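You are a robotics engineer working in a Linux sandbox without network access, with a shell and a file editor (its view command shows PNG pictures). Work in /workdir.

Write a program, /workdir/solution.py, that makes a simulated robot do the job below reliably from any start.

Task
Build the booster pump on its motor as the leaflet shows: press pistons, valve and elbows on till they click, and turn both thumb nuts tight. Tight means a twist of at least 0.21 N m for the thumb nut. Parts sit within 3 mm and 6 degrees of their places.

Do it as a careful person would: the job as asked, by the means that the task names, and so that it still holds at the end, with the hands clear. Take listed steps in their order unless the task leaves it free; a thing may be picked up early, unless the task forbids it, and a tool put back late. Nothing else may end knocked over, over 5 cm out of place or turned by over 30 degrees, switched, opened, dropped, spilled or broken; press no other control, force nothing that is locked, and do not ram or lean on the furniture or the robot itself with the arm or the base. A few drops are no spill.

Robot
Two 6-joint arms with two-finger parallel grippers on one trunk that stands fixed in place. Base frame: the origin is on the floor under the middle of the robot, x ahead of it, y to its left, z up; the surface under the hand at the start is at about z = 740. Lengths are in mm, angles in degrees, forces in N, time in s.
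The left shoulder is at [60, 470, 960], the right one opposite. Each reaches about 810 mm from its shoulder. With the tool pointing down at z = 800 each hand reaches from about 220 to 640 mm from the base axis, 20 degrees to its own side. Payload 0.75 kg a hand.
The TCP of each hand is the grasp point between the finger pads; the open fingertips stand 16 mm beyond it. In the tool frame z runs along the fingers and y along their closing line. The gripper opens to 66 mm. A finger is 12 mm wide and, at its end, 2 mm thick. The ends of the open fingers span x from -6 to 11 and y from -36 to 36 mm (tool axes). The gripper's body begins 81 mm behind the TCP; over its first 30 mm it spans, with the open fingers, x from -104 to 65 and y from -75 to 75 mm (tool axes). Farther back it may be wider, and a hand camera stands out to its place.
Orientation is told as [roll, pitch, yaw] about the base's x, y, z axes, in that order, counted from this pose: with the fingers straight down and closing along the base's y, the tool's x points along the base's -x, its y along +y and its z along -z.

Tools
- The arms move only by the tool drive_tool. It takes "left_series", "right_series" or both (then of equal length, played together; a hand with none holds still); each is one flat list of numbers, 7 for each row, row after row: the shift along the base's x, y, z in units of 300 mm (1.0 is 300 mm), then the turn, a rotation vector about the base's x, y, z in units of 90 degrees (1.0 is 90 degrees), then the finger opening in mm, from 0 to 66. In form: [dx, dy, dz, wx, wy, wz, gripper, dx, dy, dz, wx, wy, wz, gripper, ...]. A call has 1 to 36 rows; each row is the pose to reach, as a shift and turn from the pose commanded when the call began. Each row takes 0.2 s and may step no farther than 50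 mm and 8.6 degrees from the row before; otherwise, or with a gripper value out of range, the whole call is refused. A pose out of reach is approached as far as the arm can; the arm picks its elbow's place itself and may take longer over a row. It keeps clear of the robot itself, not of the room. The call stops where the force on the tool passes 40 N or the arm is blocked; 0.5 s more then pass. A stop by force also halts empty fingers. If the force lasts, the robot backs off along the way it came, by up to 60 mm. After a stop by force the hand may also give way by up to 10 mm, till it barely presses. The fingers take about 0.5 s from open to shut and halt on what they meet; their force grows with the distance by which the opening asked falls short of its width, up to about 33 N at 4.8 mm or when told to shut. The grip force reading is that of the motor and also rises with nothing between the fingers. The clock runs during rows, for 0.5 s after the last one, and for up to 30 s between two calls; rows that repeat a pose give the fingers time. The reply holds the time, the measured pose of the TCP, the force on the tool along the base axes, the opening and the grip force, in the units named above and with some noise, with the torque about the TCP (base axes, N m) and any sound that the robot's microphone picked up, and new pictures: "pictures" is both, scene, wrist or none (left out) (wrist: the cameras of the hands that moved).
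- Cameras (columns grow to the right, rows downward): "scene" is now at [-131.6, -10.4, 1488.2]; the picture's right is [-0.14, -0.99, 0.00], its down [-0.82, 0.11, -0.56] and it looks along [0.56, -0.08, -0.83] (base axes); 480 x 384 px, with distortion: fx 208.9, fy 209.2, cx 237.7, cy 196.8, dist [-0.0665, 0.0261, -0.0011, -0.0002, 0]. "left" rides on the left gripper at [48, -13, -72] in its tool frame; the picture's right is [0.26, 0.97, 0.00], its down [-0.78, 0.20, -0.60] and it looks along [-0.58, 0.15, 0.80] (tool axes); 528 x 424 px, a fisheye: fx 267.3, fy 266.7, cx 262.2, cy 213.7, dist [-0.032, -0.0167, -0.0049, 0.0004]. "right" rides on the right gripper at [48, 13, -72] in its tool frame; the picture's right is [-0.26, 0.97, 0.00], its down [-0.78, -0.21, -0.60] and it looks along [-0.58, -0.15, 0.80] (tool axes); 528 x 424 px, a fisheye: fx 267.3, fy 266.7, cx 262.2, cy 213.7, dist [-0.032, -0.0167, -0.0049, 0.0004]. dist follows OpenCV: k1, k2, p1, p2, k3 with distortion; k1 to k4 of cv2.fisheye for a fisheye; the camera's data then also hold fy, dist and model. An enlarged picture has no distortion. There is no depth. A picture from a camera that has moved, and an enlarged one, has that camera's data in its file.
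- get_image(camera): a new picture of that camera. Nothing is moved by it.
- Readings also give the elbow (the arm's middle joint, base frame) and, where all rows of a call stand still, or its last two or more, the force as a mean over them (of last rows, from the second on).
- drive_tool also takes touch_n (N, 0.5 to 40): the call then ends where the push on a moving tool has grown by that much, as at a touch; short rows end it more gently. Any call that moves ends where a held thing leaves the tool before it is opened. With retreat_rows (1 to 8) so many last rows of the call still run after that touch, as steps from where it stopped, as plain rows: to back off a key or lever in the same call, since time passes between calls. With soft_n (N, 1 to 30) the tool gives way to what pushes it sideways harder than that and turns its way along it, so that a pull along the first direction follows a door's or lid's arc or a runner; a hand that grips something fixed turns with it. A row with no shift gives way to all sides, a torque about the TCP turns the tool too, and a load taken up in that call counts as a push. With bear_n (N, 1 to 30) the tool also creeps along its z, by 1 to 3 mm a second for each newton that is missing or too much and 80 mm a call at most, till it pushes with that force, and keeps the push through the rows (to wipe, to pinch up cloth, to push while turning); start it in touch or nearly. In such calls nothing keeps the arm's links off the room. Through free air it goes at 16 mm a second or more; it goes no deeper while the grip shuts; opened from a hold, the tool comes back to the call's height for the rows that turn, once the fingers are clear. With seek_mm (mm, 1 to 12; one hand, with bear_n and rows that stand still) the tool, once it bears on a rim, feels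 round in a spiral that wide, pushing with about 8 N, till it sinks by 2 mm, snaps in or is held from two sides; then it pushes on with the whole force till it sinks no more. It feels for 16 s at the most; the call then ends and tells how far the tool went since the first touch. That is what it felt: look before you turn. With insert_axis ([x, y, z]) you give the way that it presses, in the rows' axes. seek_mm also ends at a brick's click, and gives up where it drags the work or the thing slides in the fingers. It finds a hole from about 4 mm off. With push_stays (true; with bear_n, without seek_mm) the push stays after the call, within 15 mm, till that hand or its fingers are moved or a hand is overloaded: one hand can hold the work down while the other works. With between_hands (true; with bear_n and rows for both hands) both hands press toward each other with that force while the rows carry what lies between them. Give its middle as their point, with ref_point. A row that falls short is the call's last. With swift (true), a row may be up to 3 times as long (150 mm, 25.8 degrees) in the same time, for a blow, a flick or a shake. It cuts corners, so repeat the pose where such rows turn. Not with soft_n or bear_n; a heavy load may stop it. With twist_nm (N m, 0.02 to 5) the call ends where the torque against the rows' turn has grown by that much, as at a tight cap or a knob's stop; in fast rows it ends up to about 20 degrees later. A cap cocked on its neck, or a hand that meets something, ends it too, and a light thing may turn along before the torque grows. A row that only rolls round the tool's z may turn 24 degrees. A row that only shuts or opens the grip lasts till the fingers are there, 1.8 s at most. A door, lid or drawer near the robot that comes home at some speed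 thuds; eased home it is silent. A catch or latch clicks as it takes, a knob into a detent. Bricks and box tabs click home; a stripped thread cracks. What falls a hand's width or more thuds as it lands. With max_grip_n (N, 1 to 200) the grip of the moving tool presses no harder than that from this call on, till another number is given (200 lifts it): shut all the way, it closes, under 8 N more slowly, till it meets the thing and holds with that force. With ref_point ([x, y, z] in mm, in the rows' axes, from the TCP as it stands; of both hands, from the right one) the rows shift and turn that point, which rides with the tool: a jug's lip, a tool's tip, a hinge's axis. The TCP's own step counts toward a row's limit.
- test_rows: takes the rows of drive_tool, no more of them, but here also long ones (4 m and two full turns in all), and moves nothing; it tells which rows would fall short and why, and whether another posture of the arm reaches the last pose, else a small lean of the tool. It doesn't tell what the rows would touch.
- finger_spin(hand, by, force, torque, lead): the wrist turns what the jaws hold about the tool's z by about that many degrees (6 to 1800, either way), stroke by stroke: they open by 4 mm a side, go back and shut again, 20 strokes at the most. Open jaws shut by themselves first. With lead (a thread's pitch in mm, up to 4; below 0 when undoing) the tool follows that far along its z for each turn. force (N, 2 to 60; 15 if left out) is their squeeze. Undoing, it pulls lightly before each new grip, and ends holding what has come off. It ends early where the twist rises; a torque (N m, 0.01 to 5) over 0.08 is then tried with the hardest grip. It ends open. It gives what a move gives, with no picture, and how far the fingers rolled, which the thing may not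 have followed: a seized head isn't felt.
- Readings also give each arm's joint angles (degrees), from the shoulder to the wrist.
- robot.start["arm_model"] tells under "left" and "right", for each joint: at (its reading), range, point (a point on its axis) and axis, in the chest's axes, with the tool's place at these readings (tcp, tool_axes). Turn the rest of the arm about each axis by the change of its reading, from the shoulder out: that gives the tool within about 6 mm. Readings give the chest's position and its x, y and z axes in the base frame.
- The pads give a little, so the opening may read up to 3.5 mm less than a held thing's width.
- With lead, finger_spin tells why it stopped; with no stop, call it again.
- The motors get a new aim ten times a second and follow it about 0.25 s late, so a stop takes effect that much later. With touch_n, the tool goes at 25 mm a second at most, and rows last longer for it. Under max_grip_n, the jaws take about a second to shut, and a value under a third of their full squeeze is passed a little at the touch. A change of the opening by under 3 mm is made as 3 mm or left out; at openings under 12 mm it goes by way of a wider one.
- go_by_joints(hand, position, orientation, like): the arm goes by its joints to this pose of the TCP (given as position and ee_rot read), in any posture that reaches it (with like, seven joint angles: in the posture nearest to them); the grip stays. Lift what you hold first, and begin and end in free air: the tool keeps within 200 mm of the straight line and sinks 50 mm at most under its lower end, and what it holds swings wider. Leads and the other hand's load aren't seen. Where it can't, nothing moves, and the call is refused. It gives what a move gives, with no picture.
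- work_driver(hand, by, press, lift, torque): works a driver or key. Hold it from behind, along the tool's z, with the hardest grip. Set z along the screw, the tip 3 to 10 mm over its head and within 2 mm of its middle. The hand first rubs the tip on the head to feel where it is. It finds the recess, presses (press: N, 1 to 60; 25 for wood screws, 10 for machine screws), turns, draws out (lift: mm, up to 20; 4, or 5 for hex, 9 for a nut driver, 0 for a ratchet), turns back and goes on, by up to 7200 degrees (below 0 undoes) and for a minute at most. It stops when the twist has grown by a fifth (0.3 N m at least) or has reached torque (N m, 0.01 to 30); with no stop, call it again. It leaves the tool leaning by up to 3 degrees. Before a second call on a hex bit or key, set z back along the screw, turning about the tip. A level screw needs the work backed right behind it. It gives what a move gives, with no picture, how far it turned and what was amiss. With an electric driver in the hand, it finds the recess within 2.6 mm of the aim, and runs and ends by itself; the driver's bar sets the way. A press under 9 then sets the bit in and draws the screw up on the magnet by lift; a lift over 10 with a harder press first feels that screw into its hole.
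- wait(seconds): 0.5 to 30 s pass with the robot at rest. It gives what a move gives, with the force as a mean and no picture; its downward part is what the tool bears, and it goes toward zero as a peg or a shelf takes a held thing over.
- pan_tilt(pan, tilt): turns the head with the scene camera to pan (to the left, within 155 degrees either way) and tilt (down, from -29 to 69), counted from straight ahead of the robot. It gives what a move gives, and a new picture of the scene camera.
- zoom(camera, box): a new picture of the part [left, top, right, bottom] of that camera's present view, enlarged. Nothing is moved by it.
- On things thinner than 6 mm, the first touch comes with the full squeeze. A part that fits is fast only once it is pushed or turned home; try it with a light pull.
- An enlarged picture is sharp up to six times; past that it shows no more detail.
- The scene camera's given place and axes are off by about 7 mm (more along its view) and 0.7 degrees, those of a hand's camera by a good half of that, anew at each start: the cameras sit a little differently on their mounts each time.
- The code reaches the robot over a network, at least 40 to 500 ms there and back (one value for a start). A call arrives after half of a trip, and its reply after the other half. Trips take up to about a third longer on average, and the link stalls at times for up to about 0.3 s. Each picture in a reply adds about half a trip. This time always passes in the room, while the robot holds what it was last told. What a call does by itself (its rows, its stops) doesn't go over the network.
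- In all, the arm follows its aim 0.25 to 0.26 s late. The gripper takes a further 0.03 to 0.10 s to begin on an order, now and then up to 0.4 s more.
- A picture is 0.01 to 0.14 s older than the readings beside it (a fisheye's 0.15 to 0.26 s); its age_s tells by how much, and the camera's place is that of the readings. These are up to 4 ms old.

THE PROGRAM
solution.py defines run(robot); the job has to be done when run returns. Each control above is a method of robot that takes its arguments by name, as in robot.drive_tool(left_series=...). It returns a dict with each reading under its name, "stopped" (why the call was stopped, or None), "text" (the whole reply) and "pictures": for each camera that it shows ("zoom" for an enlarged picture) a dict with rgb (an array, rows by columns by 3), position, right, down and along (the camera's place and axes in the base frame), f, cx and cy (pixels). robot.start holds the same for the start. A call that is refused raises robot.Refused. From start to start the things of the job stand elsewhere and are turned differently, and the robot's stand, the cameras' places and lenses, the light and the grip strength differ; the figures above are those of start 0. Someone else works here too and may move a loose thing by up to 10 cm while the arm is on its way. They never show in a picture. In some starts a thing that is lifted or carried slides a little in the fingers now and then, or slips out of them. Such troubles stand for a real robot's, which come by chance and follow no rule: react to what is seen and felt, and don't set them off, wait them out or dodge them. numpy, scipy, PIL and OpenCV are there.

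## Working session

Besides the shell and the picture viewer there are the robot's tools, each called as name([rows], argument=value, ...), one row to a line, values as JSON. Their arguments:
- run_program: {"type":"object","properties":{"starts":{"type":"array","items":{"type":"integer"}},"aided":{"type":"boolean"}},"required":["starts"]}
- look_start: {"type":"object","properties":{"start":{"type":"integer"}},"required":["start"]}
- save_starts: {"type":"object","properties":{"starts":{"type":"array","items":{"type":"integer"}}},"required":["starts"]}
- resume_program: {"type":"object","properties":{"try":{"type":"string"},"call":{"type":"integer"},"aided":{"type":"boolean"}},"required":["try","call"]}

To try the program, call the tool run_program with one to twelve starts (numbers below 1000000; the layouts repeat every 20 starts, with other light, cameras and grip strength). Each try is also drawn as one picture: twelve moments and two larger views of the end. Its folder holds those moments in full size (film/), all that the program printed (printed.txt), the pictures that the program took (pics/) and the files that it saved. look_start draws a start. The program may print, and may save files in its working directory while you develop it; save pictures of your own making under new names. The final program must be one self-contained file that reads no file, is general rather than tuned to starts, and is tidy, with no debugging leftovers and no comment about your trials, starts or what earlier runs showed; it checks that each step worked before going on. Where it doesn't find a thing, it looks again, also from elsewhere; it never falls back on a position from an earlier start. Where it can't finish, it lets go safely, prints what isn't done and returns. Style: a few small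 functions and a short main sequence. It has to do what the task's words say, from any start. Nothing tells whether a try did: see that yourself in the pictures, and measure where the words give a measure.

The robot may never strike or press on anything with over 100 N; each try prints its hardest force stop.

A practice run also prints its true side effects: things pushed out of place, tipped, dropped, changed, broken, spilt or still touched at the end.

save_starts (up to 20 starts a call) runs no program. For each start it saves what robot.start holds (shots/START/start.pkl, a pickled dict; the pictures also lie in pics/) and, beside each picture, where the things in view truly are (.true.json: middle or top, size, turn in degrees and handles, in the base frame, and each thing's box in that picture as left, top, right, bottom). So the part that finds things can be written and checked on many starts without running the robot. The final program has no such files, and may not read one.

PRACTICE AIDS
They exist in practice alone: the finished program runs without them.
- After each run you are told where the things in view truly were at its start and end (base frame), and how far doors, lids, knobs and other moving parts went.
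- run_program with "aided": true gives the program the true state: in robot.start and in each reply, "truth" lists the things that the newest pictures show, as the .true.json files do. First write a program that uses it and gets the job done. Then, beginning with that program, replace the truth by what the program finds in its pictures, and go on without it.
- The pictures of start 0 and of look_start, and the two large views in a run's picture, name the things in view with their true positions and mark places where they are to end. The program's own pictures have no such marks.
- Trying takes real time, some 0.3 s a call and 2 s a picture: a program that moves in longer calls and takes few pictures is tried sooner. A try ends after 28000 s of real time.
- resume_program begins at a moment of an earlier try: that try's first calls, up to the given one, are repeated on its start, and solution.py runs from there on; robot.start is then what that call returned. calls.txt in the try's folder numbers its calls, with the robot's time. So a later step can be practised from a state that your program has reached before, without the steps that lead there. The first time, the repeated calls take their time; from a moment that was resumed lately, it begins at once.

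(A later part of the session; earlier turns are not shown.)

```bash
cd /workdir && wc -l src/*.py && cat src/a_geometry.py src/b_parts.py src/c_kinematics.py
```

```text
  193 src/a_geometry.py
  100 src/b_parts.py
   47 src/c_kinematics.py
  129 src/d_belief.py
  220 src/e_vision.py
  186 src/f_robot.py
  162 src/g_rig.py
  139 src/h_plan.py
  237 src/i_skills.py
   74 src/j_nuts.py
   61 src/z_main.py
 1548 total
"""Builds the booster pump on its motor in the order of the leaflet.

The parts are found by fitting their outlines to enlarged pictures. One Kalman filter holds
their poses together with the errors of the arms and the cameras. Lengths are in mm, angles
in degrees, forces in N.
"""
import collections
import functools
import itertools

import cv2
import numpy as np
from numpy.linalg import inv, norm, solve
from scipy.spatial import ConvexHull, KDTree
from scipy.spatial.transform import Rotation


class Trouble(Exception):
    """A step did not work."""


# ---------------------------------------------------------------- poses

def pose(rotation, position):
    T = np.eye(4)
    T[:3, :3], T[:3, 3] = rotation, position
    return T


def at(x=0, y=0, z=0, yaw=0):
    c, s = np.cos(np.radians(yaw)), np.sin(np.radians(yaw))
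    return np.array([[c, -s, 0, x], [s, c, 0, y], [0, 0, 1, z], [0, 0, 0, 1.0]])


def pitched(angle):
    c, s = np.cos(np.radians(angle)), np.sin(np.radians(angle))
    return np.array([[c, 0, s, 0], [0, 1, 0, 0], [-s, 0, c, 0], [0, 0, 0, 1.0]])


def rolled(angle):
    c, s = np.cos(np.radians(angle)), np.sin(np.radians(angle))
    return np.array([[1, 0, 0, 0], [0, c, -s, 0], [0, s, c, 0], [0, 0, 0, 1.0]])


def twist(v):
    """The pose of a shift and a rotation vector."""
    return pose(cv2.Rodrigues(np.radians(np.array(v[3:], float)))[0], v[:3])


def untwist(T):
    return np.r_[T[:3, 3], Rotation.from_matrix(T[:3, :3]).as_rotvec(degrees=True)]


def small(T):
    """Like untwist, for a pose that is hardly turned."""
    return np.r_[T[:3, 3], np.degrees([T[2, 1] - T[1, 2], T[0, 2] - T[2, 0], T[1, 0] - T[0, 1]]) / 2]


def carried(T):
    """Turns a small motion in a frame's axes into that of a frame which rides on it at T."""
    R, (x, y, z) = T[:3, :3].T, np.radians(T[:3, 3])
    return np.block([[R, R @ [[0, z, -y], [-z, 0, x], [y, -x, 0]]], [np.zeros((3, 3)), R]])


def moved(T, points):
    return np.asarray(points, float) @ T[:3, :3].T + T[:3, 3]


def yaw_of(T):
    return np.degrees(np.arctan2(T[1, 0] - T[0, 1], T[0, 0] + T[1, 1]))


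def tilt_of(T):
    return np.degrees(np.arccos(np.clip(T[2, 2], -1, 1)))


def wrap(angle, period=360):
    return (angle + period / 2) % period - period / 2


def least(entries, default=None):
    """The entry that begins with the smallest number."""
    return min(entries, key=lambda entry: entry[0], default=default)


def corners_of(middle, half):
    return np.array(list(itertools.product(*zip(np.subtract(middle, half), np.add(middle, half)))))


def grid(middle, half, step):
    offsets = np.arange(-half, half + 1, step)
    return np.array(list(itertools.product(offsets, offsets))) + middle


def compass(step):
    angles = np.radians(np.arange(0, 360, step))
    return np.c_[np.cos(angles), np.sin(angles)]


# ---------------------------------------------------------------- shapes

class Solid:
    """A convex solid, given by its planes, with points and directions along its edges."""
    planes = None
    points = tangents = np.zeros((0, 3))

    def edges(self, eye):
        return self.points, self.tangents

    def distance(self, points):
        return (points @ self.planes[:, :3].T + self.planes[:, 3]).max(-1)

    def hides(self, points, eye, margin):
        if self.planes is None:
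            return np.zeros(len(points), bool)
        a = points @ self.planes[:, :3].T + self.planes[:, 3] - margin
        b = self.planes[:, :3] @ eye + self.planes[:, 3] - margin
        t = a / (a - b + 1e-12)
        return (b > 0).any() & ~((a > 0) & (b > 0)).any(1) & (np.where(a > 0, t, 0).max(1) < np.where(b > 0, t, 1).min(1))


class Hull(Solid):
    """The hull of some corners; lines are the pairs of corners that show as edges."""

    def __init__(self, corners, lines=()):
        self.skin = corners = np.array(corners, float)
        self.planes = np.unique(ConvexHull(corners).equations.round(6), axis=0)
        for i, j in lines:
            along = corners[j] - corners[i]
            count = int(np.ceil(norm(along) / 1.5))
            self.points = np.vstack([self.points, corners[i] + np.outer((np.arange(count) + .5) / count, along)])
            self.tangents = np.vstack([self.tangents, np.tile(along / norm(along), (count, 1))])


class Prism(Solid):
    """An outline drawn out from one height to another.

    shown names the edges to look for: t for the top rim, b for the bottom rim, s for the sides.
    """

    def __init__(self, outline, low, high, shown="tbs", place=np.eye(4), step=2.0):
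        self.outline, self.shown, self.place, sides = outline, shown, place, compass(10)
        self.heights = low + (high - low) * (lambda n: (np.arange(n) + .5) / n)(max(2, round((high - low) / step)))
        rim, along = self.along_rim(step)
        levels = [z for letter, z in (("t", high), ("b", low)) if letter in shown]
        if levels:
            self.points = moved(place, np.vstack([np.c_[rim, np.full(len(rim), z)] for z in levels]))
            self.tangents = np.tile(np.c_[along, np.zeros(len(rim))], (len(levels), 1)) @ place[:3, :3].T
        levels = np.linspace(low, high, 2 + int((high - low) / 6))
        self.skin = moved(place, np.vstack([np.c_[rim, np.full(len(rim), z)] for z in levels]))
        if high > low:
            walls = np.c_[sides, np.zeros(len(sides)), -(self.outline @ sides.T).max(0)]
            self.planes = np.vstack([walls, [0, 0, 1, -high], [0, 0, -1, low]]) @ inv(place)

    def along_rim(self, step):
        loop = np.vstack([self.outline, self.outline[:1]])
        length = np.r_[0, np.cumsum(norm(np.diff(loop, axis=0), axis=1))]
        count = max(8, round(length[-1] / step))
        stations = (np.arange(count) + .5) * length[-1] / count
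        before, rim, after = (np.stack([np.interp((stations + d) % length[-1], length, c) for c in loop.T], 1)
                              for d in (-.2, 0, .2))
        return rim, (after - before) / norm(after - before, axis=1)[:, None]

    def edges(self, eye):
        if "s" not in self.shown:
            return self.points, self.tangents
        rays = self.outline - moved(inv(self.place), eye)[:2]
        ahead = rays.mean(0)
        bearing = np.arctan2(rays @ [-ahead[1], ahead[0]], rays @ ahead)
        sides = [[*self.outline[i], z] for i in (bearing.argmin(), bearing.argmax()) for z in self.heights]
        return (np.vstack([self.points, moved(self.place, sides)]),
                np.vstack([self.tangents, np.tile(self.place[:3, 2], (len(sides), 1))]))


def rounded(discs):
    """The outline round some discs (x, y, radius)."""
    discs, rays = np.array(discs, float), compass(2)
    outer = discs[np.argmax(rays @ discs[:, :2].T + discs[:, 2], 1)]
    return outer[:, :2] + outer[:, 2:] * rays


def rod(radius, low, high, shown="tbs", x=0, y=0, **more):
    return Prism(rounded([(x, y, radius)]), low, high, shown, **{"step": 1.2 if radius < 15 else 2.0, **more})


def ring(radius, z, x=0, y=0):
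    return rod(radius, z, z, "t", x, y)


def box(xs, ys, zs):
    return Hull(list(itertools.product(xs, ys, zs)))


# ---------------------------------------------------------------- the parts and the gripper

TABLE_Z, TRAY_DEPTH, STAND_HEIGHT = 740, 4, 12
FLANGE_Z = TABLE_Z + 111.4
STUDS, STUD_TIP = (-42, 42), 73.5
OVAL = rounded([(0, 0, 28)] + [(x, 0, 10) for x in STUDS])
FLUTED = compass(360 / 28) * np.tile([1, .945], 14)[:, None]
PEGS = [(10.8 * x, 10.8 * y) for x in (-1, 1) for y in (-1, 1)]
SPIGOTS = (-17, 17)
WHITE, PALE, GREY, DARK, BLACK = (228, 232, 232), (165, 170, 172), (108, 110, 108), (64, 68, 72), (46, 48, 51)
ORANGE, YELLOW, BRASS, RED = (180, 97, 35), (175, 148, 34), (117, 92, 27), (145, 46, 42)
BLUE, NAVY = (62, 115, 200), (50, 85, 140)
SIDEWAYS = at(z=23.4) @ pitched(90)


def plate(height, shown="tb"):
    return [Prism(OVAL, 0, height, shown)] + [ring(3.6, height, x) for x in STUDS]


class Kind:
    """What is known of a sort of part. Its origin is the middle of its underside.

    period: the turn after which it is the same again (0: round)
    paint: pairs of a colour and the points that have it
    rests: how far above the table it lies at first
    width, grip_z, headings, walls: where it can be held
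    """

    def __init__(self, name, solids, period, paint, rests=TRAY_DEPTH, width=56, grip_z=0, headings=None,
                 walls=(0,), clicks=False):
        self.name, self.solids, self.period, self.paint, self.rests = name, solids, period, paint, rests
        self.width, self.grip_z, self.walls, self.clicks = width, grip_z, walls, clicks
        self.headings = headings or {90: range(0, 90, 15), 180: range(-21, 22, 7)}.get(period, [0])
        self.ajar = max(width + 3.5, 13)
        self.skin = np.vstack([s.skin for s in solids if s.planes is not None])
        self.radius = norm(self.skin[:, :2], axis=1).max()
        self.bottom, self.height = self.skin[:, 2].min(), self.skin[:, 2].max()
        self.is_plate = self.radius > max(STUDS)


def spots(radius, z, x=0, y=0):
    return np.c_[compass(45) * radius + [x, y], np.full(8, z + .5)]


def lobes(z):
    return np.vstack([spots(4, z, 31), spots(4, z, -31)])


MOTOR = Kind("motor", [
    Prism(OVAL, -7.8, 0, "tb"), rod(35, -16.2, -8.5, "tb"), rod(33.4, -94.3, -16.2, "s", step=4),
    Prism(rounded([(78 * x, 58.7 * y, 1) for x in (-1, 1) for y in (-1, 1)]), -111, -101.4, "t", step=5),
    rod(3.9, 0, 10, "bs"), ring(2.9, 10.7),
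    *(s for x in STUDS for s in (rod(2.75, 0, 57, "s", x, step=2), rod(3, 57, STUD_TIP - 1, "s", x),
                                 ring(2, STUD_TIP, x), ring(3.65, 0, x), rod(3.8, -101, -98, "t", x * 1.567)))],
    180, [(PALE, lobes(0)), (DARK, spots(50, -101))], rests=FLANGE_Z - TABLE_Z)
BEARING = Kind("cam bearing", [rod(12, 0, 11.3, "bs"), *(ring(r, 11.7) for r in (11.4, 10.16, 7.22, 4.27))],
               0, [(GREY, spots(6, 12))], width=24, grip_z=3)
WOBBLE = Kind("wobble plate", [rod(20.5, 0, 15.7), *(ring(r, 15.9, x * 1.025, y * 1.025) for x, y in PEGS for r in (2, 4.1))],
              90, [(ORANGE, spots(9, 16))], width=41, grip_z=4)
HOUSING = Kind("drive housing", [*plate(19.6), ring(21.85, 19.6)], 180, [(WHITE, lobes(20))], grip_z=6)
DIAPHRAGM = Kind("diaphragm", [*plate(3, "t"), *(rod(2.6, 3, 8.5, "tbs", x, y) for x, y in PEGS)],
                 180, [(DARK, np.vstack([lobes(3), spots(5, 3)]))], grip_z=-4, rests=STAND_HEIGHT)
PISTON = Kind("piston", [rod(7, 0, 9.2, "bs"), ring(6.4, 9.8)], 0, [(YELLOW, spots(3.5, 10))],
              width=14, grip_z=4, clicks=True)
VALVE_PLATE = Kind("valve plate", [*plate(15), rod(2.9, 15, 20, "bs"), *(ring(1.5, 15, x, y) for x, y in 17 * compass(30))],
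                   180, [(WHITE, lobes(15)), (WHITE, spots(11, 15))], grip_z=4)
VALVE = Kind("outlet valve", [rod(11, 0, 1.2, "t"), rod(6.45, 1.2, 10.7, "ts"), ring(5.55, 11.5)], 0, [(RED, spots(3.5, 11))],
             width=12.9, grip_z=3.5, clicks=True)
GASKET = Kind("head gasket", [*plate(2, "t"), ring(21.8, 2)], 180, [(BLUE, lobes(2))],
              width=6.2, grip_z=-2.5, rests=STAND_HEIGHT, walls=(-24.9, 24.9))
HEAD = Kind("pump head", [*plate(17.8), *(s for y in SPIGOTS for s in (
    rod(10.6, 17.8, 23.3, "t", 0, y), rod(4.75, 23.3, 35.5, "bs", 0, y), ring(2.6, 37, 0, y)))],
    180, [(BLACK, lobes(18)), (GREY, np.vstack([spots(7.5, 23, 0, y) for y in SPIGOTS]))], grip_z=5)
NUT = Kind("thumb nut", [Prism(14.5 * FLUTED, 4.45, 13.4, "bs", step=1.1), rod(8.5, 0, 4.45, ""),
                         Prism(13.93 * FLUTED, 14, 14, "t", step=1.1), ring(3.15, 14)],
           360 / 14, [(BRASS, spots(9, 14))], width=28.4, grip_z=4)
ELBOW = Kind("elbow", [rod(9.7, 0, 33, "bs"), ring(8.8, 34), rod(9.7, 8, 26.3, "ts", place=SIDEWAYS),
                       rod(8.1, 26.3, 29.3, "t", place=SIDEWAYS)],
             360, [(PALE, np.vstack([spots(4, 34), spots(3, 33, 17)])), (NAVY, moved(SIDEWAYS, spots(8, 27.6)[3:6]))],
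             width=19.4, grip_z=20, headings=[h + d for h in (0, 180) for d in (-12, 0, 12)], clicks=True)

TIP = at(3.3, 0, 16.3)
FINGER = [(-4.9, 0, 0), (4.85, 0, 0), (4.8, 1.8, 0), (-4.9, 1.75, 0),
          (-18.85, 3.8, -36), (11.85, 3.8, -36), (11.85, 17.9, -36), (-18.85, 17.8, -36)]
FINGER_BASE = [(x, y, z) for x in (-33, 22) for y, z in ((6, -72), (29, -72), (7, -96), (28, -96))]
PALM = [box((-35, 28), (-76, 76), (-130, -85)), box((-120, -35), (-24, 24), (-160, -98)),
        box((28, 62), (-26, 26), (-110, -84)), box((-42, 30), (-32, 32), (-230, -130))]


@functools.lru_cache(256)
def gripper(opening):
    """The gripper's solids; its origin is the middle between the fingertips."""
    lines = [(0, 1), (1, 2), (2, 3), (0, 4), (1, 5), (2, 6), (3, 7)]
    solids = []
    for side in (-1, 1):
        tip, base = ((np.array(c) + [0, opening / 2, 0]) * [1, side, 1] for c in (FINGER, FINGER_BASE))
        solids += [Hull(tip, lines), Hull(np.vstack([tip[4:], base]))]
    return solids + PALM


# ---------------------------------------------------------------- the arm's joints

UPPER_ARM, FOREARM, HAND = np.hypot(59.55, 300), 300, 200
CRANK = np.degrees(np.arctan2(59.55, 300))
LOWEST, HIGHEST = np.array([[-170, -60, 15, -150, 14, -168], [170, 66, 160, 150, 120, 168]])
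TOOL_AXES = pitched(90)
DOWN = pitched(180)


def leaning(heading, lean):
    """The tool's axes when its fingers point down and, by lean, toward a heading."""
    return at(yaw=heading) @ pitched(-lean) @ DOWN


class Linkage:
    """An arm's kinematics. The left arm's joints count mirrored."""

    def __init__(self, shoulder):
        self.shoulder = np.array(shoulder)
        self.sense = np.where([1, 0, 0, 1, 0, 1], -np.sign(shoulder[1]), 1)

    def forward(self, joints):
        waist, lift, elbow, roll, bend, spin = joints * self.sense
        return (at(*self.shoulder, waist) @ pitched(lift) @ at(59.55, 0, 300) @ pitched(elbow - 90) @ at(FOREARM)
                @ rolled(roll) @ pitched(bend) @ at(HAND) @ rolled(spin) @ TOOL_AXES)

    def inverse(self, T):
        wrist = T[:3, 3] - HAND * T[:3, 2] - self.shoulder
        reach = min(norm(wrist), UPPER_ARM + FOREARM - .01)
        waist = np.degrees(np.arctan2(wrist[1], wrist[0]))
        inner = np.arccos(np.clip((UPPER_ARM ** 2 + reach ** 2 - FOREARM ** 2) / (2 * UPPER_ARM * reach), -1, 1))
        outer = np.arccos(np.clip((reach ** 2 - UPPER_ARM ** 2 - FOREARM ** 2) / (2 * UPPER_ARM * FOREARM), -1, 1))
        lift = np.degrees(np.arctan2(norm(wrist[:2]), wrist[2]) - inner) - CRANK
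        elbow = np.degrees(outer) + CRANK
        R = (at(yaw=waist) @ pitched(lift + elbow - 90)).T @ T @ TOOL_AXES.T
        hand = np.degrees([np.arctan2(R[1, 0], -R[2, 0]), np.arccos(np.clip(R[0, 0], -1, 1)), np.arctan2(R[0, 1], R[0, 2])])
        return np.r_[waist, lift, elbow, hand] * self.sense

    def jacobian(self, joints):
        """How the tool moves, in its own axes, for a degree at each joint."""
        back = inv(self.forward(joints))
        return np.array([small(back @ self.forward(joints + step)) for step in np.eye(6) * 1e-3]).T * 1e3

    def heading(self, point):
        return np.degrees(np.arctan2(point[1] - self.shoulder[1], point[0] - self.shoulder[0]))
```

```bash
cd /workdir && cat src/d_belief.py src/e_vision.py src/f_robot.py
```

```text
# ---------------------------------------------------------------- where things are

def spread(shift, turn):
    """Standard deviations of a pose; each is one number or three."""
    return np.r_[np.broadcast_to(shift, 3), np.broadcast_to(turn, 3)].astype(float)


class Belief:
    """A Kalman filter of the errors of all frames, six numbers for each."""

    def __init__(self):
        self.frames, self.cov = [], np.zeros((0, 0))

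    def add(self, frame):
        self.frames.append(frame)
        self.cov = np.pad(self.cov, (0, 6))
        return slice(len(self.cov) - 6, len(self.cov))

    def learn(self, H, information, pull):
        """Takes in a measurement of H times the errors; pull is its information times its value."""
        cross = self.cov @ H.T
        gain = cross @ inv(np.eye(6) + information @ H @ cross)
        step = gain @ pull
        self.cov -= gain @ information @ cross.T
        self.cov = (self.cov + self.cov.T) / 2 + np.diag((.04 * step) ** 2)
        for frame in self.frames:
            frame.correct(step[frame.slot])


class Frame:
    """A pose in a parent frame, or in the room."""

    def __init__(self, belief, parent, local, doubt):
        self.belief, self.slot = belief, belief.add(self)
        self.put(parent, local, doubt)

    def put(self, parent, local, doubt):
        self.parent, self.local = parent, local
        self.belief.cov[self.slot] = self.belief.cov[:, self.slot] = 0
        self.loosen(doubt)

    @property
    def T(self):
        return self.parent.T @ self.local if self.parent else self.local

    def jacobian(self):
        J = carried(self.local) @ self.parent.jacobian() if self.parent else np.zeros((6, len(self.belief.cov)))
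        J[:, self.slot] += np.eye(6)
        return J

    def correct(self, step):
        self.local = self.local @ twist(step)

    def seen_from(self, other):
        """This frame's pose in another one, and how that depends on the errors."""
        if other is None:
            return self.T, self.jacobian()
        T = inv(other.T) @ self.T
        return T, self.jacobian() - carried(T) @ other.jacobian()

    def loosen(self, doubt, along=(0, 0, 0)):
        """Adds doubt along this frame's axes, and along a vector in the room."""
        vector = np.r_[np.dot(along, self.T[:3, :3]), 0, 0, 0] if any(along) else np.zeros(6)
        self.belief.cov[self.slot, self.slot] += np.diag(doubt ** 2) + np.outer(vector, vector)

    def ride_on(self, parent):
        self.local, H = self.seen_from(parent)
        self.parent, cov = parent, self.belief.cov
        cov[self.slot] = H @ cov
        cov[:, self.slot] = cov @ H.T

    def expect(self, other, T, doubt):
        """Takes in that this frame lies at about T in another one."""
        present, H = self.seen_from(other)
        information = np.diag(doubt ** -2)
        self.belief.learn(H, information, information @ untwist(inv(present) @ T))


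class Joints(Frame):
    """The true pose of a tool. Its errors are the offsets of the joints' readings."""

    def __init__(self, belief, linkage):
        super().__init__(belief, None, None, spread(1, (3, 2.5, 2.5)))
        self.linkage, self.read, self.offsets = linkage, np.zeros(6), np.zeros(6)

    @property
    def T(self):
        return self.linkage.forward(self.read + self.offsets)

    def jacobian(self):
        J = np.zeros((6, len(self.belief.cov)))
        J[:, self.slot] = self.linkage.jacobian(self.read + self.offsets)
        return J

    def correct(self, step):
        self.offsets = self.offsets + step


class Flex(Frame):
    """What the offsets do not explain. It changes as the arm moves."""
    DOUBT = spread(.6, .15)

    def __init__(self, belief, parent):
        super().__init__(belief, parent, np.eye(4), self.DOUBT)

    def fade(self, travel):
        kept = np.exp(-travel / 80)
        self.local = twist(kept * untwist(self.local))
        self.belief.cov[self.slot] *= kept
        self.belief.cov[:, self.slot] *= kept
        self.loosen(self.DOUBT * np.sqrt(1 - kept ** 2))


class Part(Frame):
    def __init__(self, belief, kind):
        super().__init__(belief, None, np.eye(4), spread(0, 0))
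        self.kind, self.solids = kind, kind.solids


class Fingers(Frame):
    def __init__(self, belief, parent):
        super().__init__(belief, parent, TIP, spread(.7, .2))
        self.opening = 66

    @property
    def solids(self):
        return gripper(round(self.opening, 1))


# ---------------------------------------------------------------- pictures

def camera_pose(data):
    axes = np.array([data["right"], data["down"], data["along"]]).T
    return pose(Rotation.from_matrix(axes).as_matrix(), data["position"])


class Picture:
    """A picture without distortion, and how well shapes fit it. Poses are in the camera's frame."""
    WAYS = compass(22.5)[:8]

    def __init__(self, rgb, f, cx, cy):
        self.f, self.middle = f, np.array([cx, cy])
        self.image = cv2.GaussianBlur(rgb.astype(np.float32), (0, 0), .7)
        self.size = np.array(rgb.shape[1::-1])
        self.maps = {}

    def pixels(self, points):
        return points[..., :2] / points[..., 2:] * self.f + self.middle

    def sample(self, uv):
        uv = uv.astype(np.float32)
        return cv2.remap(self.image, uv[..., 0], uv[..., 1], cv2.INTER_CUBIC, borderMode=cv2.BORDER_REPLICATE)

    def in_view(self, points, T, solids, others, border=4):
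        """Which points of a shape at T are in the picture and hidden neither by it nor by others."""
        ahead, eye = moved(T, points), inv(T)[:3, 3]
        uv = self.pixels(ahead)
        seen = (ahead[:, 2] > 15) & ((uv > border) & (uv < self.size - 1 - border)).all(1)
        for solid in solids:
            seen[seen] = ~solid.hides(points[seen], eye, -.25)
        for place, shape, margin in others:
            back = inv(place)
            for solid in shape:
                seen[seen] = ~solid.hides(moved(back, ahead[seen]), back[:3, 3], margin)
        return seen

    def outline(self, solids, T, others=(), border=4):
        """The points and directions of the edges in view."""
        points, tangents = (np.vstack(each) for each in zip(*(s.edges(inv(T)[:3, 3]) for s in solids)))
        seen = self.in_view(points, T, solids, others, border)
        return points[seen], tangents[seen]

    def project(self, points, tangents, T):
        uv = self.pixels(moved(T, points))
        along = self.pixels(moved(T, points + .05 * tangents)) - uv
        return uv, along[:, ::-1] * [1, -1] / (norm(along, axis=1)[:, None] + 1e-12)

    def nearest_edges(self, uv, normals, reach):
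        """How far along each normal an edge lies, and how strong it is."""
        steps = np.arange(-reach - 1.5, reach + 1.6, .5)
        line, aside = uv[:, None] + steps[:, None] * normals[:, None], (normals[:, ::-1] * [1.2, -1.2])[:, None]
        left, middle, right = (self.sample(line + k * aside) for k in (-1, 0, 1))
        profile = (left + middle + right) / 3
        slope = norm(profile[:, 2:] - profile[:, :-2], axis=2)
        before, peak, after, steps = slope[:, :-2], slope[:, 1:-1], slope[:, 2:], steps[2:-2]
        is_edge = (peak >= before) & (peak > after) & (peak > 2.5) & (peak > .7 * norm(left - right, axis=2)[:, 2:-2])
        merit = is_edge * np.sqrt(peak) * np.exp(-1.5 * (steps / reach) ** 2)
        best = np.arange(len(uv)), merit.argmax(1)
        bulge = np.minimum(before - 2 * peak + after, -1e-6)[best]
        return steps[best[1]] + np.clip(.25 * (before - after)[best] / bulge, -.5, .5), (peak * is_edge)[best]

    def edge_maps(self, shrink):
        """For each of eight ways: how much the shrunk picture has an edge across it."""
        if shrink not in self.maps:
            image = cv2.GaussianBlur(self.image, (0, 0), .5 * shrink)[::shrink, ::shrink]
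            gx, gy = cv2.Sobel(image, -1, 1, 0) / 8, cv2.Sobel(image, -1, 0, 1) / 8
            slopes = np.array([norm(gx * c + gy * s, axis=2) for c, s in self.WAYS], np.float32)
            nearby = cv2.GaussianBlur(slopes.max(0), (0, 0), 2)
            clear = np.clip((slopes - np.roll(slopes, 4, 0)) / (nearby + 3), 0, 1)
            self.maps[shrink] = [np.pad(cv2.GaussianBlur(m, (0, 0), .8), 100, constant_values=.1) for m in clear]
        return self.maps[shrink]

    def colour_map(self, colour, shrink):
        if (colour, shrink) not in self.maps:
            self.maps[colour, shrink] = np.pad(likeness(self.image[::shrink, ::shrink], colour), 100)
        return self.maps[colour, shrink]

    def shifted(self, maps, uv, reach, shrink):
        """The mean of the maps, each at its pixel, for all shifts up to reach; gives the shifts too."""
        r = int(min(np.ceil(reach / shrink), 48))
        corners = np.clip((uv / shrink).round().astype(int), -50, self.size // shrink + 50) + 100 - r
        total = np.zeros((2 * r + 1, 2 * r + 1), np.float32)
        for values, (x, y) in zip(maps, corners.tolist()):
            total += values[y:y + 2 * r + 1, x:x + 2 * r + 1]
        return np.dstack(np.mgrid[-r:r + 1, -r:r + 1][::-1]) * shrink, total / len(uv)

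    def shifted_edges(self, points, tangents, T, reach, shrink):
        uv, normals = self.project(points, tangents, T)
        maps = self.edge_maps(shrink)
        return self.shifted([maps[way] for way in np.abs(normals @ self.WAYS.T).argmax(1)], uv, reach, shrink)

    def shifted_paint(self, paint, T, reach, shrink):
        return np.mean([self.shifted(itertools.repeat(self.colour_map(colour, shrink)), self.pixels(moved(T, points)),
                                     reach, shrink)[1] for colour, points in paint], 0)

    def slopes(self, points, T):
        """How the pixels of some points move with the pose."""
        return np.stack([self.pixels(moved(T @ twist(step), points)) - self.pixels(moved(T, points))
                         for step in np.eye(6) * 1e-3], -1) * 1e3

    def guesses(self, solids, T, cov, others):
        """The likeliest poses near T, from random ones each shifted over the picture."""
        points, tangents = self.outline(solids, T, others, border=-20)
        if len(points) < 12:
            return []
        points, tangents = (a[::1 + len(points) // 150] for a in (points, tangents))
        slopes = self.slopes(points, T)
        H = slopes.mean(0)
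        scatter = H @ cov @ H.T + np.eye(2)
        gain = cov @ H.T @ inv(scatter)
        rest = cov - gain @ H @ cov
        reach, warp = 3.5 * np.sqrt(np.trace(scatter)), np.sqrt(np.einsum("nij,jk,nik->", slopes, rest, slopes) / len(points))
        shrink = int(np.clip(max(reach / 48, warp / 4, self.f / T[2, 3] / 4) + .7, 1, 6))
        random, found = np.random.default_rng(0), []
        for i in range(int(np.clip(6 * (warp / shrink) ** 2, 1, 120))):
            step = random.multivariate_normal(np.zeros(6), rest, check_valid="ignore") * (i > 0)
            shifts, scores = self.shifted_edges(points, tangents, T @ twist(step), reach, shrink)
            scores -= .006 * ((shifts @ inv(scatter)) * shifts).sum(2)
            for _ in range(2):
                best = np.unravel_index(scores.argmax(), scores.shape)
                found.append((scores[best], T @ twist(step + gain @ shifts[best])))
                scores[norm(shifts - shifts[best], axis=2) < 3.5 * shrink] = -1
        found.sort(key=lambda each: -each[0])
        return [(guess, 3 * shrink) for score, guess in found[:6] if score > .7 * found[0][0]]

    def refine(self, solids, start, reach, T, cov, others=()):
        """Fits a shape's edges from a start; T and cov are what is known beforehand."""
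        prior, pose_now = inv(cov + 1e-6 * np.eye(6)), start
        close = max(1, .2 * self.f / T[2, 3])
        for turn, reach in enumerate(np.geomspace(max(reach, 2.5 * close), 2 * close, 6)):
            if turn % 3 == 0:
                points, tangents = self.outline(solids, pose_now, others)
            if len(points) < 12:
                return Fit(T, 0, 0, None, None)
            uv, normals = self.project(points, tangents, pose_now)
            offsets, strength = self.nearest_edges(uv, normals, reach)
            J, step = np.einsum("ni,nij->nj", normals, self.slopes(points, pose_now)), np.zeros(6)
            away = untwist(inv(T) @ pose_now)
            for _ in range(4):
                miss = offsets - J @ step
                weight = np.minimum(strength / 12, 1) / (1 + (miss / (.3 * reach)) ** 2) ** 2 / close ** 2
                step = solve(J.T * weight @ J + prior, J.T @ (weight * offsets) - prior @ away)
            pose_now = pose_now @ twist(step)
        share, information = np.mean((strength > 0) & (abs(miss) < close)), J.T * weight @ J
        surprise = (away + step) @ prior @ (away + step)
        pull = information @ away + J.T @ (weight * offsets)
        return Fit(pose_now, share, share - .004 * surprise, *self.temper(information, pull, points, pose_now))

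    def temper(self, information, pull, points, T):
        """Allows for the shapes being slightly off, which tells most along the line of sight."""
        middle = points.mean(0)
        size = 2 * np.sqrt(points.var(0).sum())
        sight = inv(T)[:3, 3] - middle
        errors = np.c_[np.diag(spread(.08, 8 / size + .03)), np.r_[sight * .25 / size, 0, 0, 0]]
        errors = carried(at(*-middle)) @ errors
        softer = inv(np.eye(6) + information @ errors @ errors.T)
        return softer @ information, softer @ pull

    def fit(self, solids, T, cov, others=()):
        fits = [self.refine(solids, guess, reach, T, cov, others) for guess, reach in self.guesses(solids, T, cov, others)]
        return max(fits, key=lambda fit: fit.merit, default=Fit(T, 0, 0, None, None))

    def colours(self, points, T):
        return self.sample(self.pixels(moved(T, points))[None])[0]

    def painted(self, paint, T, others=()):
        """How well the colours of a part at T are there, from 0 to 1."""
        shown = [(colour, points[self.in_view(points, T, (), others)]) for colour, points in paint]
        return np.mean([np.median(likeness(self.colours(points, T), colour)) for colour, points in shown if len(points)] or 0)


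def likeness(rgb, colour):
    red, green, blue = np.moveaxis(np.log((np.maximum(rgb, 0) + 8) / np.add(colour, 8)), -1, 0)
    return 1 / (1 + ((red - green) / .25) ** 2 + ((green - blue) / .35) ** 2 + (green / .6) ** 2)


Fit = collections.namedtuple("Fit", "T share merit information pull")


def stitched(tiles):
    """One picture from several enlargements by a camera that stood still."""
    f = min(tile["f"] for tile in tiles)
    lows = np.array([-np.array([t["cx"], t["cy"]]) * f / t["f"] for t in tiles])
    highs = lows + [np.array(t["rgb"].shape[1::-1]) * f / t["f"] for t in tiles]
    middle, size = -lows.min(0), np.ptp(np.vstack([lows, highs]), axis=0).astype(int).tolist()
    total = 0
    for tile, low in zip(tiles, lows):
        fade = np.outer(*(np.bartlett(n) for n in tile["rgb"].shape[:2]))[..., None] ** 2
        warp = np.c_[np.eye(2) * f / tile["f"], low + middle]
        total = total + cv2.warpAffine(np.dstack([tile["rgb"] * fade, fade]), warp, size)
    return Picture(total[..., :3] / (total[..., 3:] + 1e-12), f, *middle)


def search(picture, camera, kind, place, extent):
    """Where a kind of part may stand upright in a rectangle of the table: scores and fits, the best first."""
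    view, z = inv(camera), TABLE_Z + kind.rests
    scale = picture.f / moved(view, [*place, z])[2]
    shrink = int(np.clip(scale * np.interp(kind.radius, (7, 50), (.9, 1.6)) + .5, 1, 6))
    cells = [middle + half * ((np.arange(n) + .5) * 2 / n - 1)
             for middle, half, n in zip(place, extent, np.ceil(np.divide(extent, 35 * shrink / scale)))]
    found, kept = [], []
    for x, y, yaw in itertools.product(*cells, np.arange(0, kind.period or 1, np.interp(kind.radius, (20, 50), (15, 7.5)))):
        T = view @ at(x, y, z, yaw)
        points, tangents = picture.outline(kind.solids, T, border=-80)
        if len(points) < 12:
            continue
        shifts, scores = picture.shifted_edges(*(a[::1 + len(points) // 100] for a in (points, tangents)), T, 999, shrink)
        scores *= picture.shifted_paint(kind.paint, T, 999, shrink)
        peaks = np.flatnonzero(scores == cv2.dilate(scores, np.ones((9, 9))))
        for i in peaks[np.argsort(-scores.flat[peaks])[:5]]:
            ray = camera[:3, :3] @ [*(picture.pixels(T[:3, 3]) + shifts.reshape(-1, 2)[i] - picture.middle), picture.f]
            found.append((scores.flat[i], camera[:3, 3] + ray * (z - camera[2, 3]) / ray[2], yaw))
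    for score, spot, yaw in sorted(found, key=lambda each: -each[0])[:400]:
        if len(kept) < 14 and all(norm(spot - T[:3, 3]) > 10 or abs(wrap(yaw - yaw_of(T), kind.period or 1)) > 25 for T in kept):
            kept.append(at(*spot, yaw))
    fits = [picture.fit(kind.solids, view @ T, np.diag(spread((4, 4, 4), (1, 1, 5)) ** 2)) for T in kept]
    return sorted(((fit.share * picture.painted(kind.paint, fit.T), fit) for fit in fits), key=lambda each: -each[0])


# ---------------------------------------------------------------- cameras and arms

class Camera(Frame):
    def __init__(self, rig, name, parent, local, doubt):
        super().__init__(rig.belief, parent, local, doubt)
        self.rig, self.name, lens = rig, name, rig.robot.start["pictures"][name]
        self.size = np.array(lens["rgb"].shape[1::-1])
        self.matrix = np.array([[lens["f"], 0, lens["cx"]], [0, lens["fy"], lens["cy"]], [0, 0, 1]])
        self.dist, self.fisheye = np.array(lens["dist"], float), lens["model"] == "fisheye"

    def frame_around(self, points):
        """The corners of the part of the plain picture that shows some points."""
        ahead = moved(inv(self.T), points)[None]
        ahead[..., 2] = np.maximum(ahead[..., 2], 10)
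        project = cv2.fisheye.projectPoints if self.fisheye else cv2.projectPoints
        uv = project(ahead, np.zeros(3), np.zeros(3), self.matrix, self.dist)[0].reshape(-1, 2)
        return np.clip(uv.min(0), 0, self.size), np.clip(uv.max(0), 0, self.size)

    def zoom(self, middle, size):
        corner = np.clip(middle - size / 2, 0, self.size - size)
        tile = self.rig.call("zoom", camera=self.name, box=np.r_[corner, corner + size].tolist())["pictures"]["zoom"]
        for arm in self.rig.arms:
            if arm.camera is self:
                arm.stands_at(camera_pose(tile) @ inv(arm.mount))
        return tile

    def picture(self, points, border=10):
        low, high = self.frame_around(points)
        tile = self.zoom((low + high) / 2, np.full(2, np.clip((high - low).max() + 2 * border, 90, 400)))
        return Picture(tile["rgb"], tile["f"], tile["cx"], tile["cy"])

    def panorama(self, points):
        low, high = self.frame_around(points)
        size = self.size / 4.8
        counts = np.maximum(np.ceil((high - low) / (.92 * size)), 1).astype(int)
        return stitched([self.zoom(low + (high - low) * (np.array(cell) + .5) / counts, size) for cell in np.ndindex(*counts)])


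class Arm:
    """An arm and its hand. Each joint trails its command by a lead, and by its play against the way it last went."""
    PLAY = np.array([.09, .4, .2, .12, .16, .12])
    NO_STEP = np.array([.03, .04, .06, .1, .08, .25])
    EASE = np.array([.12, .2, .12, .5, .5, 1])
    STIFFNESS = np.array([5, 5.5, 6, 2, 2.7, 1])

    def __init__(self, rig, side):
        start = rig.robot.start
        self.rig, self.side = rig, side
        self.linkage = Linkage(np.add(start["arm_model"][side]["point"][1], start["chest position"]).round())
        self.joints = Joints(rig.belief, self.linkage)
        self.wrist = Flex(rig.belief, self.joints)
        self.fingers = Fingers(rig.belief, self.wrist)
        self.mount = inv(self.read_pose(start)) @ camera_pose(start["pictures"][side])
        self.camera = Camera(rig, side, self.wrist, self.mount, spread(3, .45))
        self.take(start)
        self.command = self.aim = self.joints.read
        self.lead = self.way = np.zeros(6)
        self.opening, self.held = 66, None

    def read_pose(self, reply):
        turn = Rotation.from_euler("xyz", reply[self.side + "_ee_rot"], degrees=True)
        return pose(turn.as_matrix(), reply[self.side + "_position"]) @ DOWN

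    def stands_at(self, T):
        before, self.joints.read = self.joints.read, self.linkage.inverse(T)
        self.wrist.fade(.5 + 4 * norm(self.joints.read - before))

    def take(self, reply):
        self.stands_at(self.read_pose(reply))
        self.force, self.twist = np.array(reply[self.side + "_ft_force"]), reply[self.side + "_torque"][2]
        self.fingers.opening = reply[self.side + "_opening"]

    def joints_for(self, frame, T):
        """The readings at which a frame that rides on the hand is at T."""
        return self.linkage.inverse(T @ inv(frame.T) @ self.joints.T) - self.joints.offsets

    def send(self, aims, **options):
        """Commands some joint positions in turn; tells whether the call ran through."""
        steps = [self.command]
        for aim in aims:
            change = untwist(inv(self.linkage.forward(steps[-1])) @ self.linkage.forward(aim))
            count = int(max(norm(change[:3]) / 36, norm(change[3:]) / 8.2, abs(aim - steps[-1]).max() / 11)) + 1
            steps += list(np.linspace(steps[-1], aim, count + 1)[1:])
        for first in range(1, len(steps), 24):
            origin, poses = self.linkage.forward(self.command), [self.linkage.forward(q) for q in steps[first:first + 24]]
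            rows = [[*(T - origin)[:3, 3] / 300, *untwist(T @ inv(origin))[3:] / 90, self.opening] for T in poses]
            reply = self.rig.call("drive_tool", **{self.side + "_series": np.ravel(rows).tolist()}, **options)
            self.command = steps[first:first + 24][-1]
            if reply["stopped"] or "out of reach" in reply["text"]:
                self.command = self.aim = self.joints.read
                if self.held and "left the tool" in reply["text"]:
                    self.lose_hold()
                return False
        return True

    def lose_hold(self):
        part, self.held = self.held, None
        self.rig.lose(part, "slipped out of the fingers")

    def follow(self, path, free=True, **options):
        """Goes through some joint readings. In free air it learns the lead anew."""
        aims = []
        for joints in path:
            moving = abs(joints - self.aim) > self.NO_STEP
            self.way, self.aim = np.where(moving, np.sign(joints - self.aim), self.way), np.where(moving, joints, self.aim)
            aims.append(joints + self.lead + self.way * self.PLAY)
        done = self.send(aims, **options)
        if done and free:
            self.learn_lead()
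        return done

    def learn_lead(self):
        self.aim, self.lead = self.joints.read, self.command - self.joints.read - self.way * self.PLAY

    def line_to(self, frame, T, speed=20):
        """The joint readings along a straight line of a frame that rides on the hand; it slows toward the end."""
        here = frame.T
        change = untwist(inv(here) @ T)
        length = max(norm(change[:3]), 4 * norm(change[3:]))
        shares = 1 - np.linspace(1, 0, int(1.5 * length / speed) + 2 + (length > 6))[1:] ** 1.5
        return [self.joints_for(frame, here @ twist(share * change)) for share in shares]

    def swing_to(self, frame, T, floor):
        """Like line_to, but by the joints. The shoulder keeps the frame over the height that floor gives for each place."""
        start, goal, here = self.joints.read, self.joints_for(frame, T), frame.T
        on_hand, path = (inv(self.joints.T) @ here)[:, 3], []
        count = int(max(norm((T - here)[:3, 3]) / 22, abs(goal - start).max() / 5)) + 3
        for share in (1 - np.cos(np.linspace(0, np.pi, count + 1)[1:])) / 2:
            joints = start + share * (goal - start)
            there = (self.linkage.forward(joints + self.joints.offsets) @ on_hand)[:3]
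            lowest = max(floor(there), min(here[2, 3], T[2, 3]))
            joints[1] -= np.degrees(max(lowest - there[2], 0) / norm((there - self.linkage.shoulder)[:2]))
            path.append(joints)
        return path

    def move(self, path):
        if not self.follow(path):
            raise Trouble(f"the {self.side} arm was stopped")

    def go(self, frame, T):
        self.move(self.line_to(frame, T))

    def nudge(self, frame, T, height=1.):
        """A small step of an upright frame toward T, most of it by the light joints; height is how little that counts."""
        here = frame.T
        J = carried(inv(self.joints.T) @ here @ pose(here[:3, :3].T, 0)) @ self.linkage.jacobian(self.joints.read + self.joints.offsets)
        off = np.r_[(T - here)[:3, 3], untwist(T @ inv(here))[3:]]
        J, off = (np.divide(a.T, (.3, .3, height, 1.2, 1.2, .6)).T for a in (J, off))
        self.move([self.joints.read + solve(J.T @ J + np.diag(self.EASE ** -2), J.T @ off)])

    def settle(self, frame, T, within, tries=4):
        """Corrects till a frame that rides on the hand is at T; its height counts less."""
        for _ in range(tries):
            aside = (frame.T - T)[:3, 3]
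            if max(norm(aside[:2]) / within, abs(aside[2]) / (.6 + within), norm(untwist(inv(T) @ frame.T)[3:]) / 1.5) < 1:
                return
            self.nudge(frame, T, .6)

    def bear(self, rest, load):
        """A step toward pressing straight down with a load."""
        J = self.joints.T[:3, :3] @ self.linkage.jacobian(self.joints.read)[:3]
        self.send([self.command + np.degrees(J.T @ (self.force - rest.force - [0, 0, load])) / 1000 / self.STIFFNESS])

    def rest(self):
        """The readings in free air, to compare with later."""
        return Rest(self.force, self.lead)

    def load(self, rest):
        return (self.force - rest.force)[2]

    def relax(self, rest):
        self.aim, self.lead, self.way = self.joints.read, rest.lead, np.zeros(6)
        self.follow([self.aim], free=False)

    def grip(self, opening, force=200):
        self.opening = opening
        self.send([self.command] * 2, max_grip_n=force)


Rest = collections.namedtuple("Rest", "force lead")


def within_limits(joints):
    return ((joints > LOWEST) & (joints < HIGHEST)).all()
```

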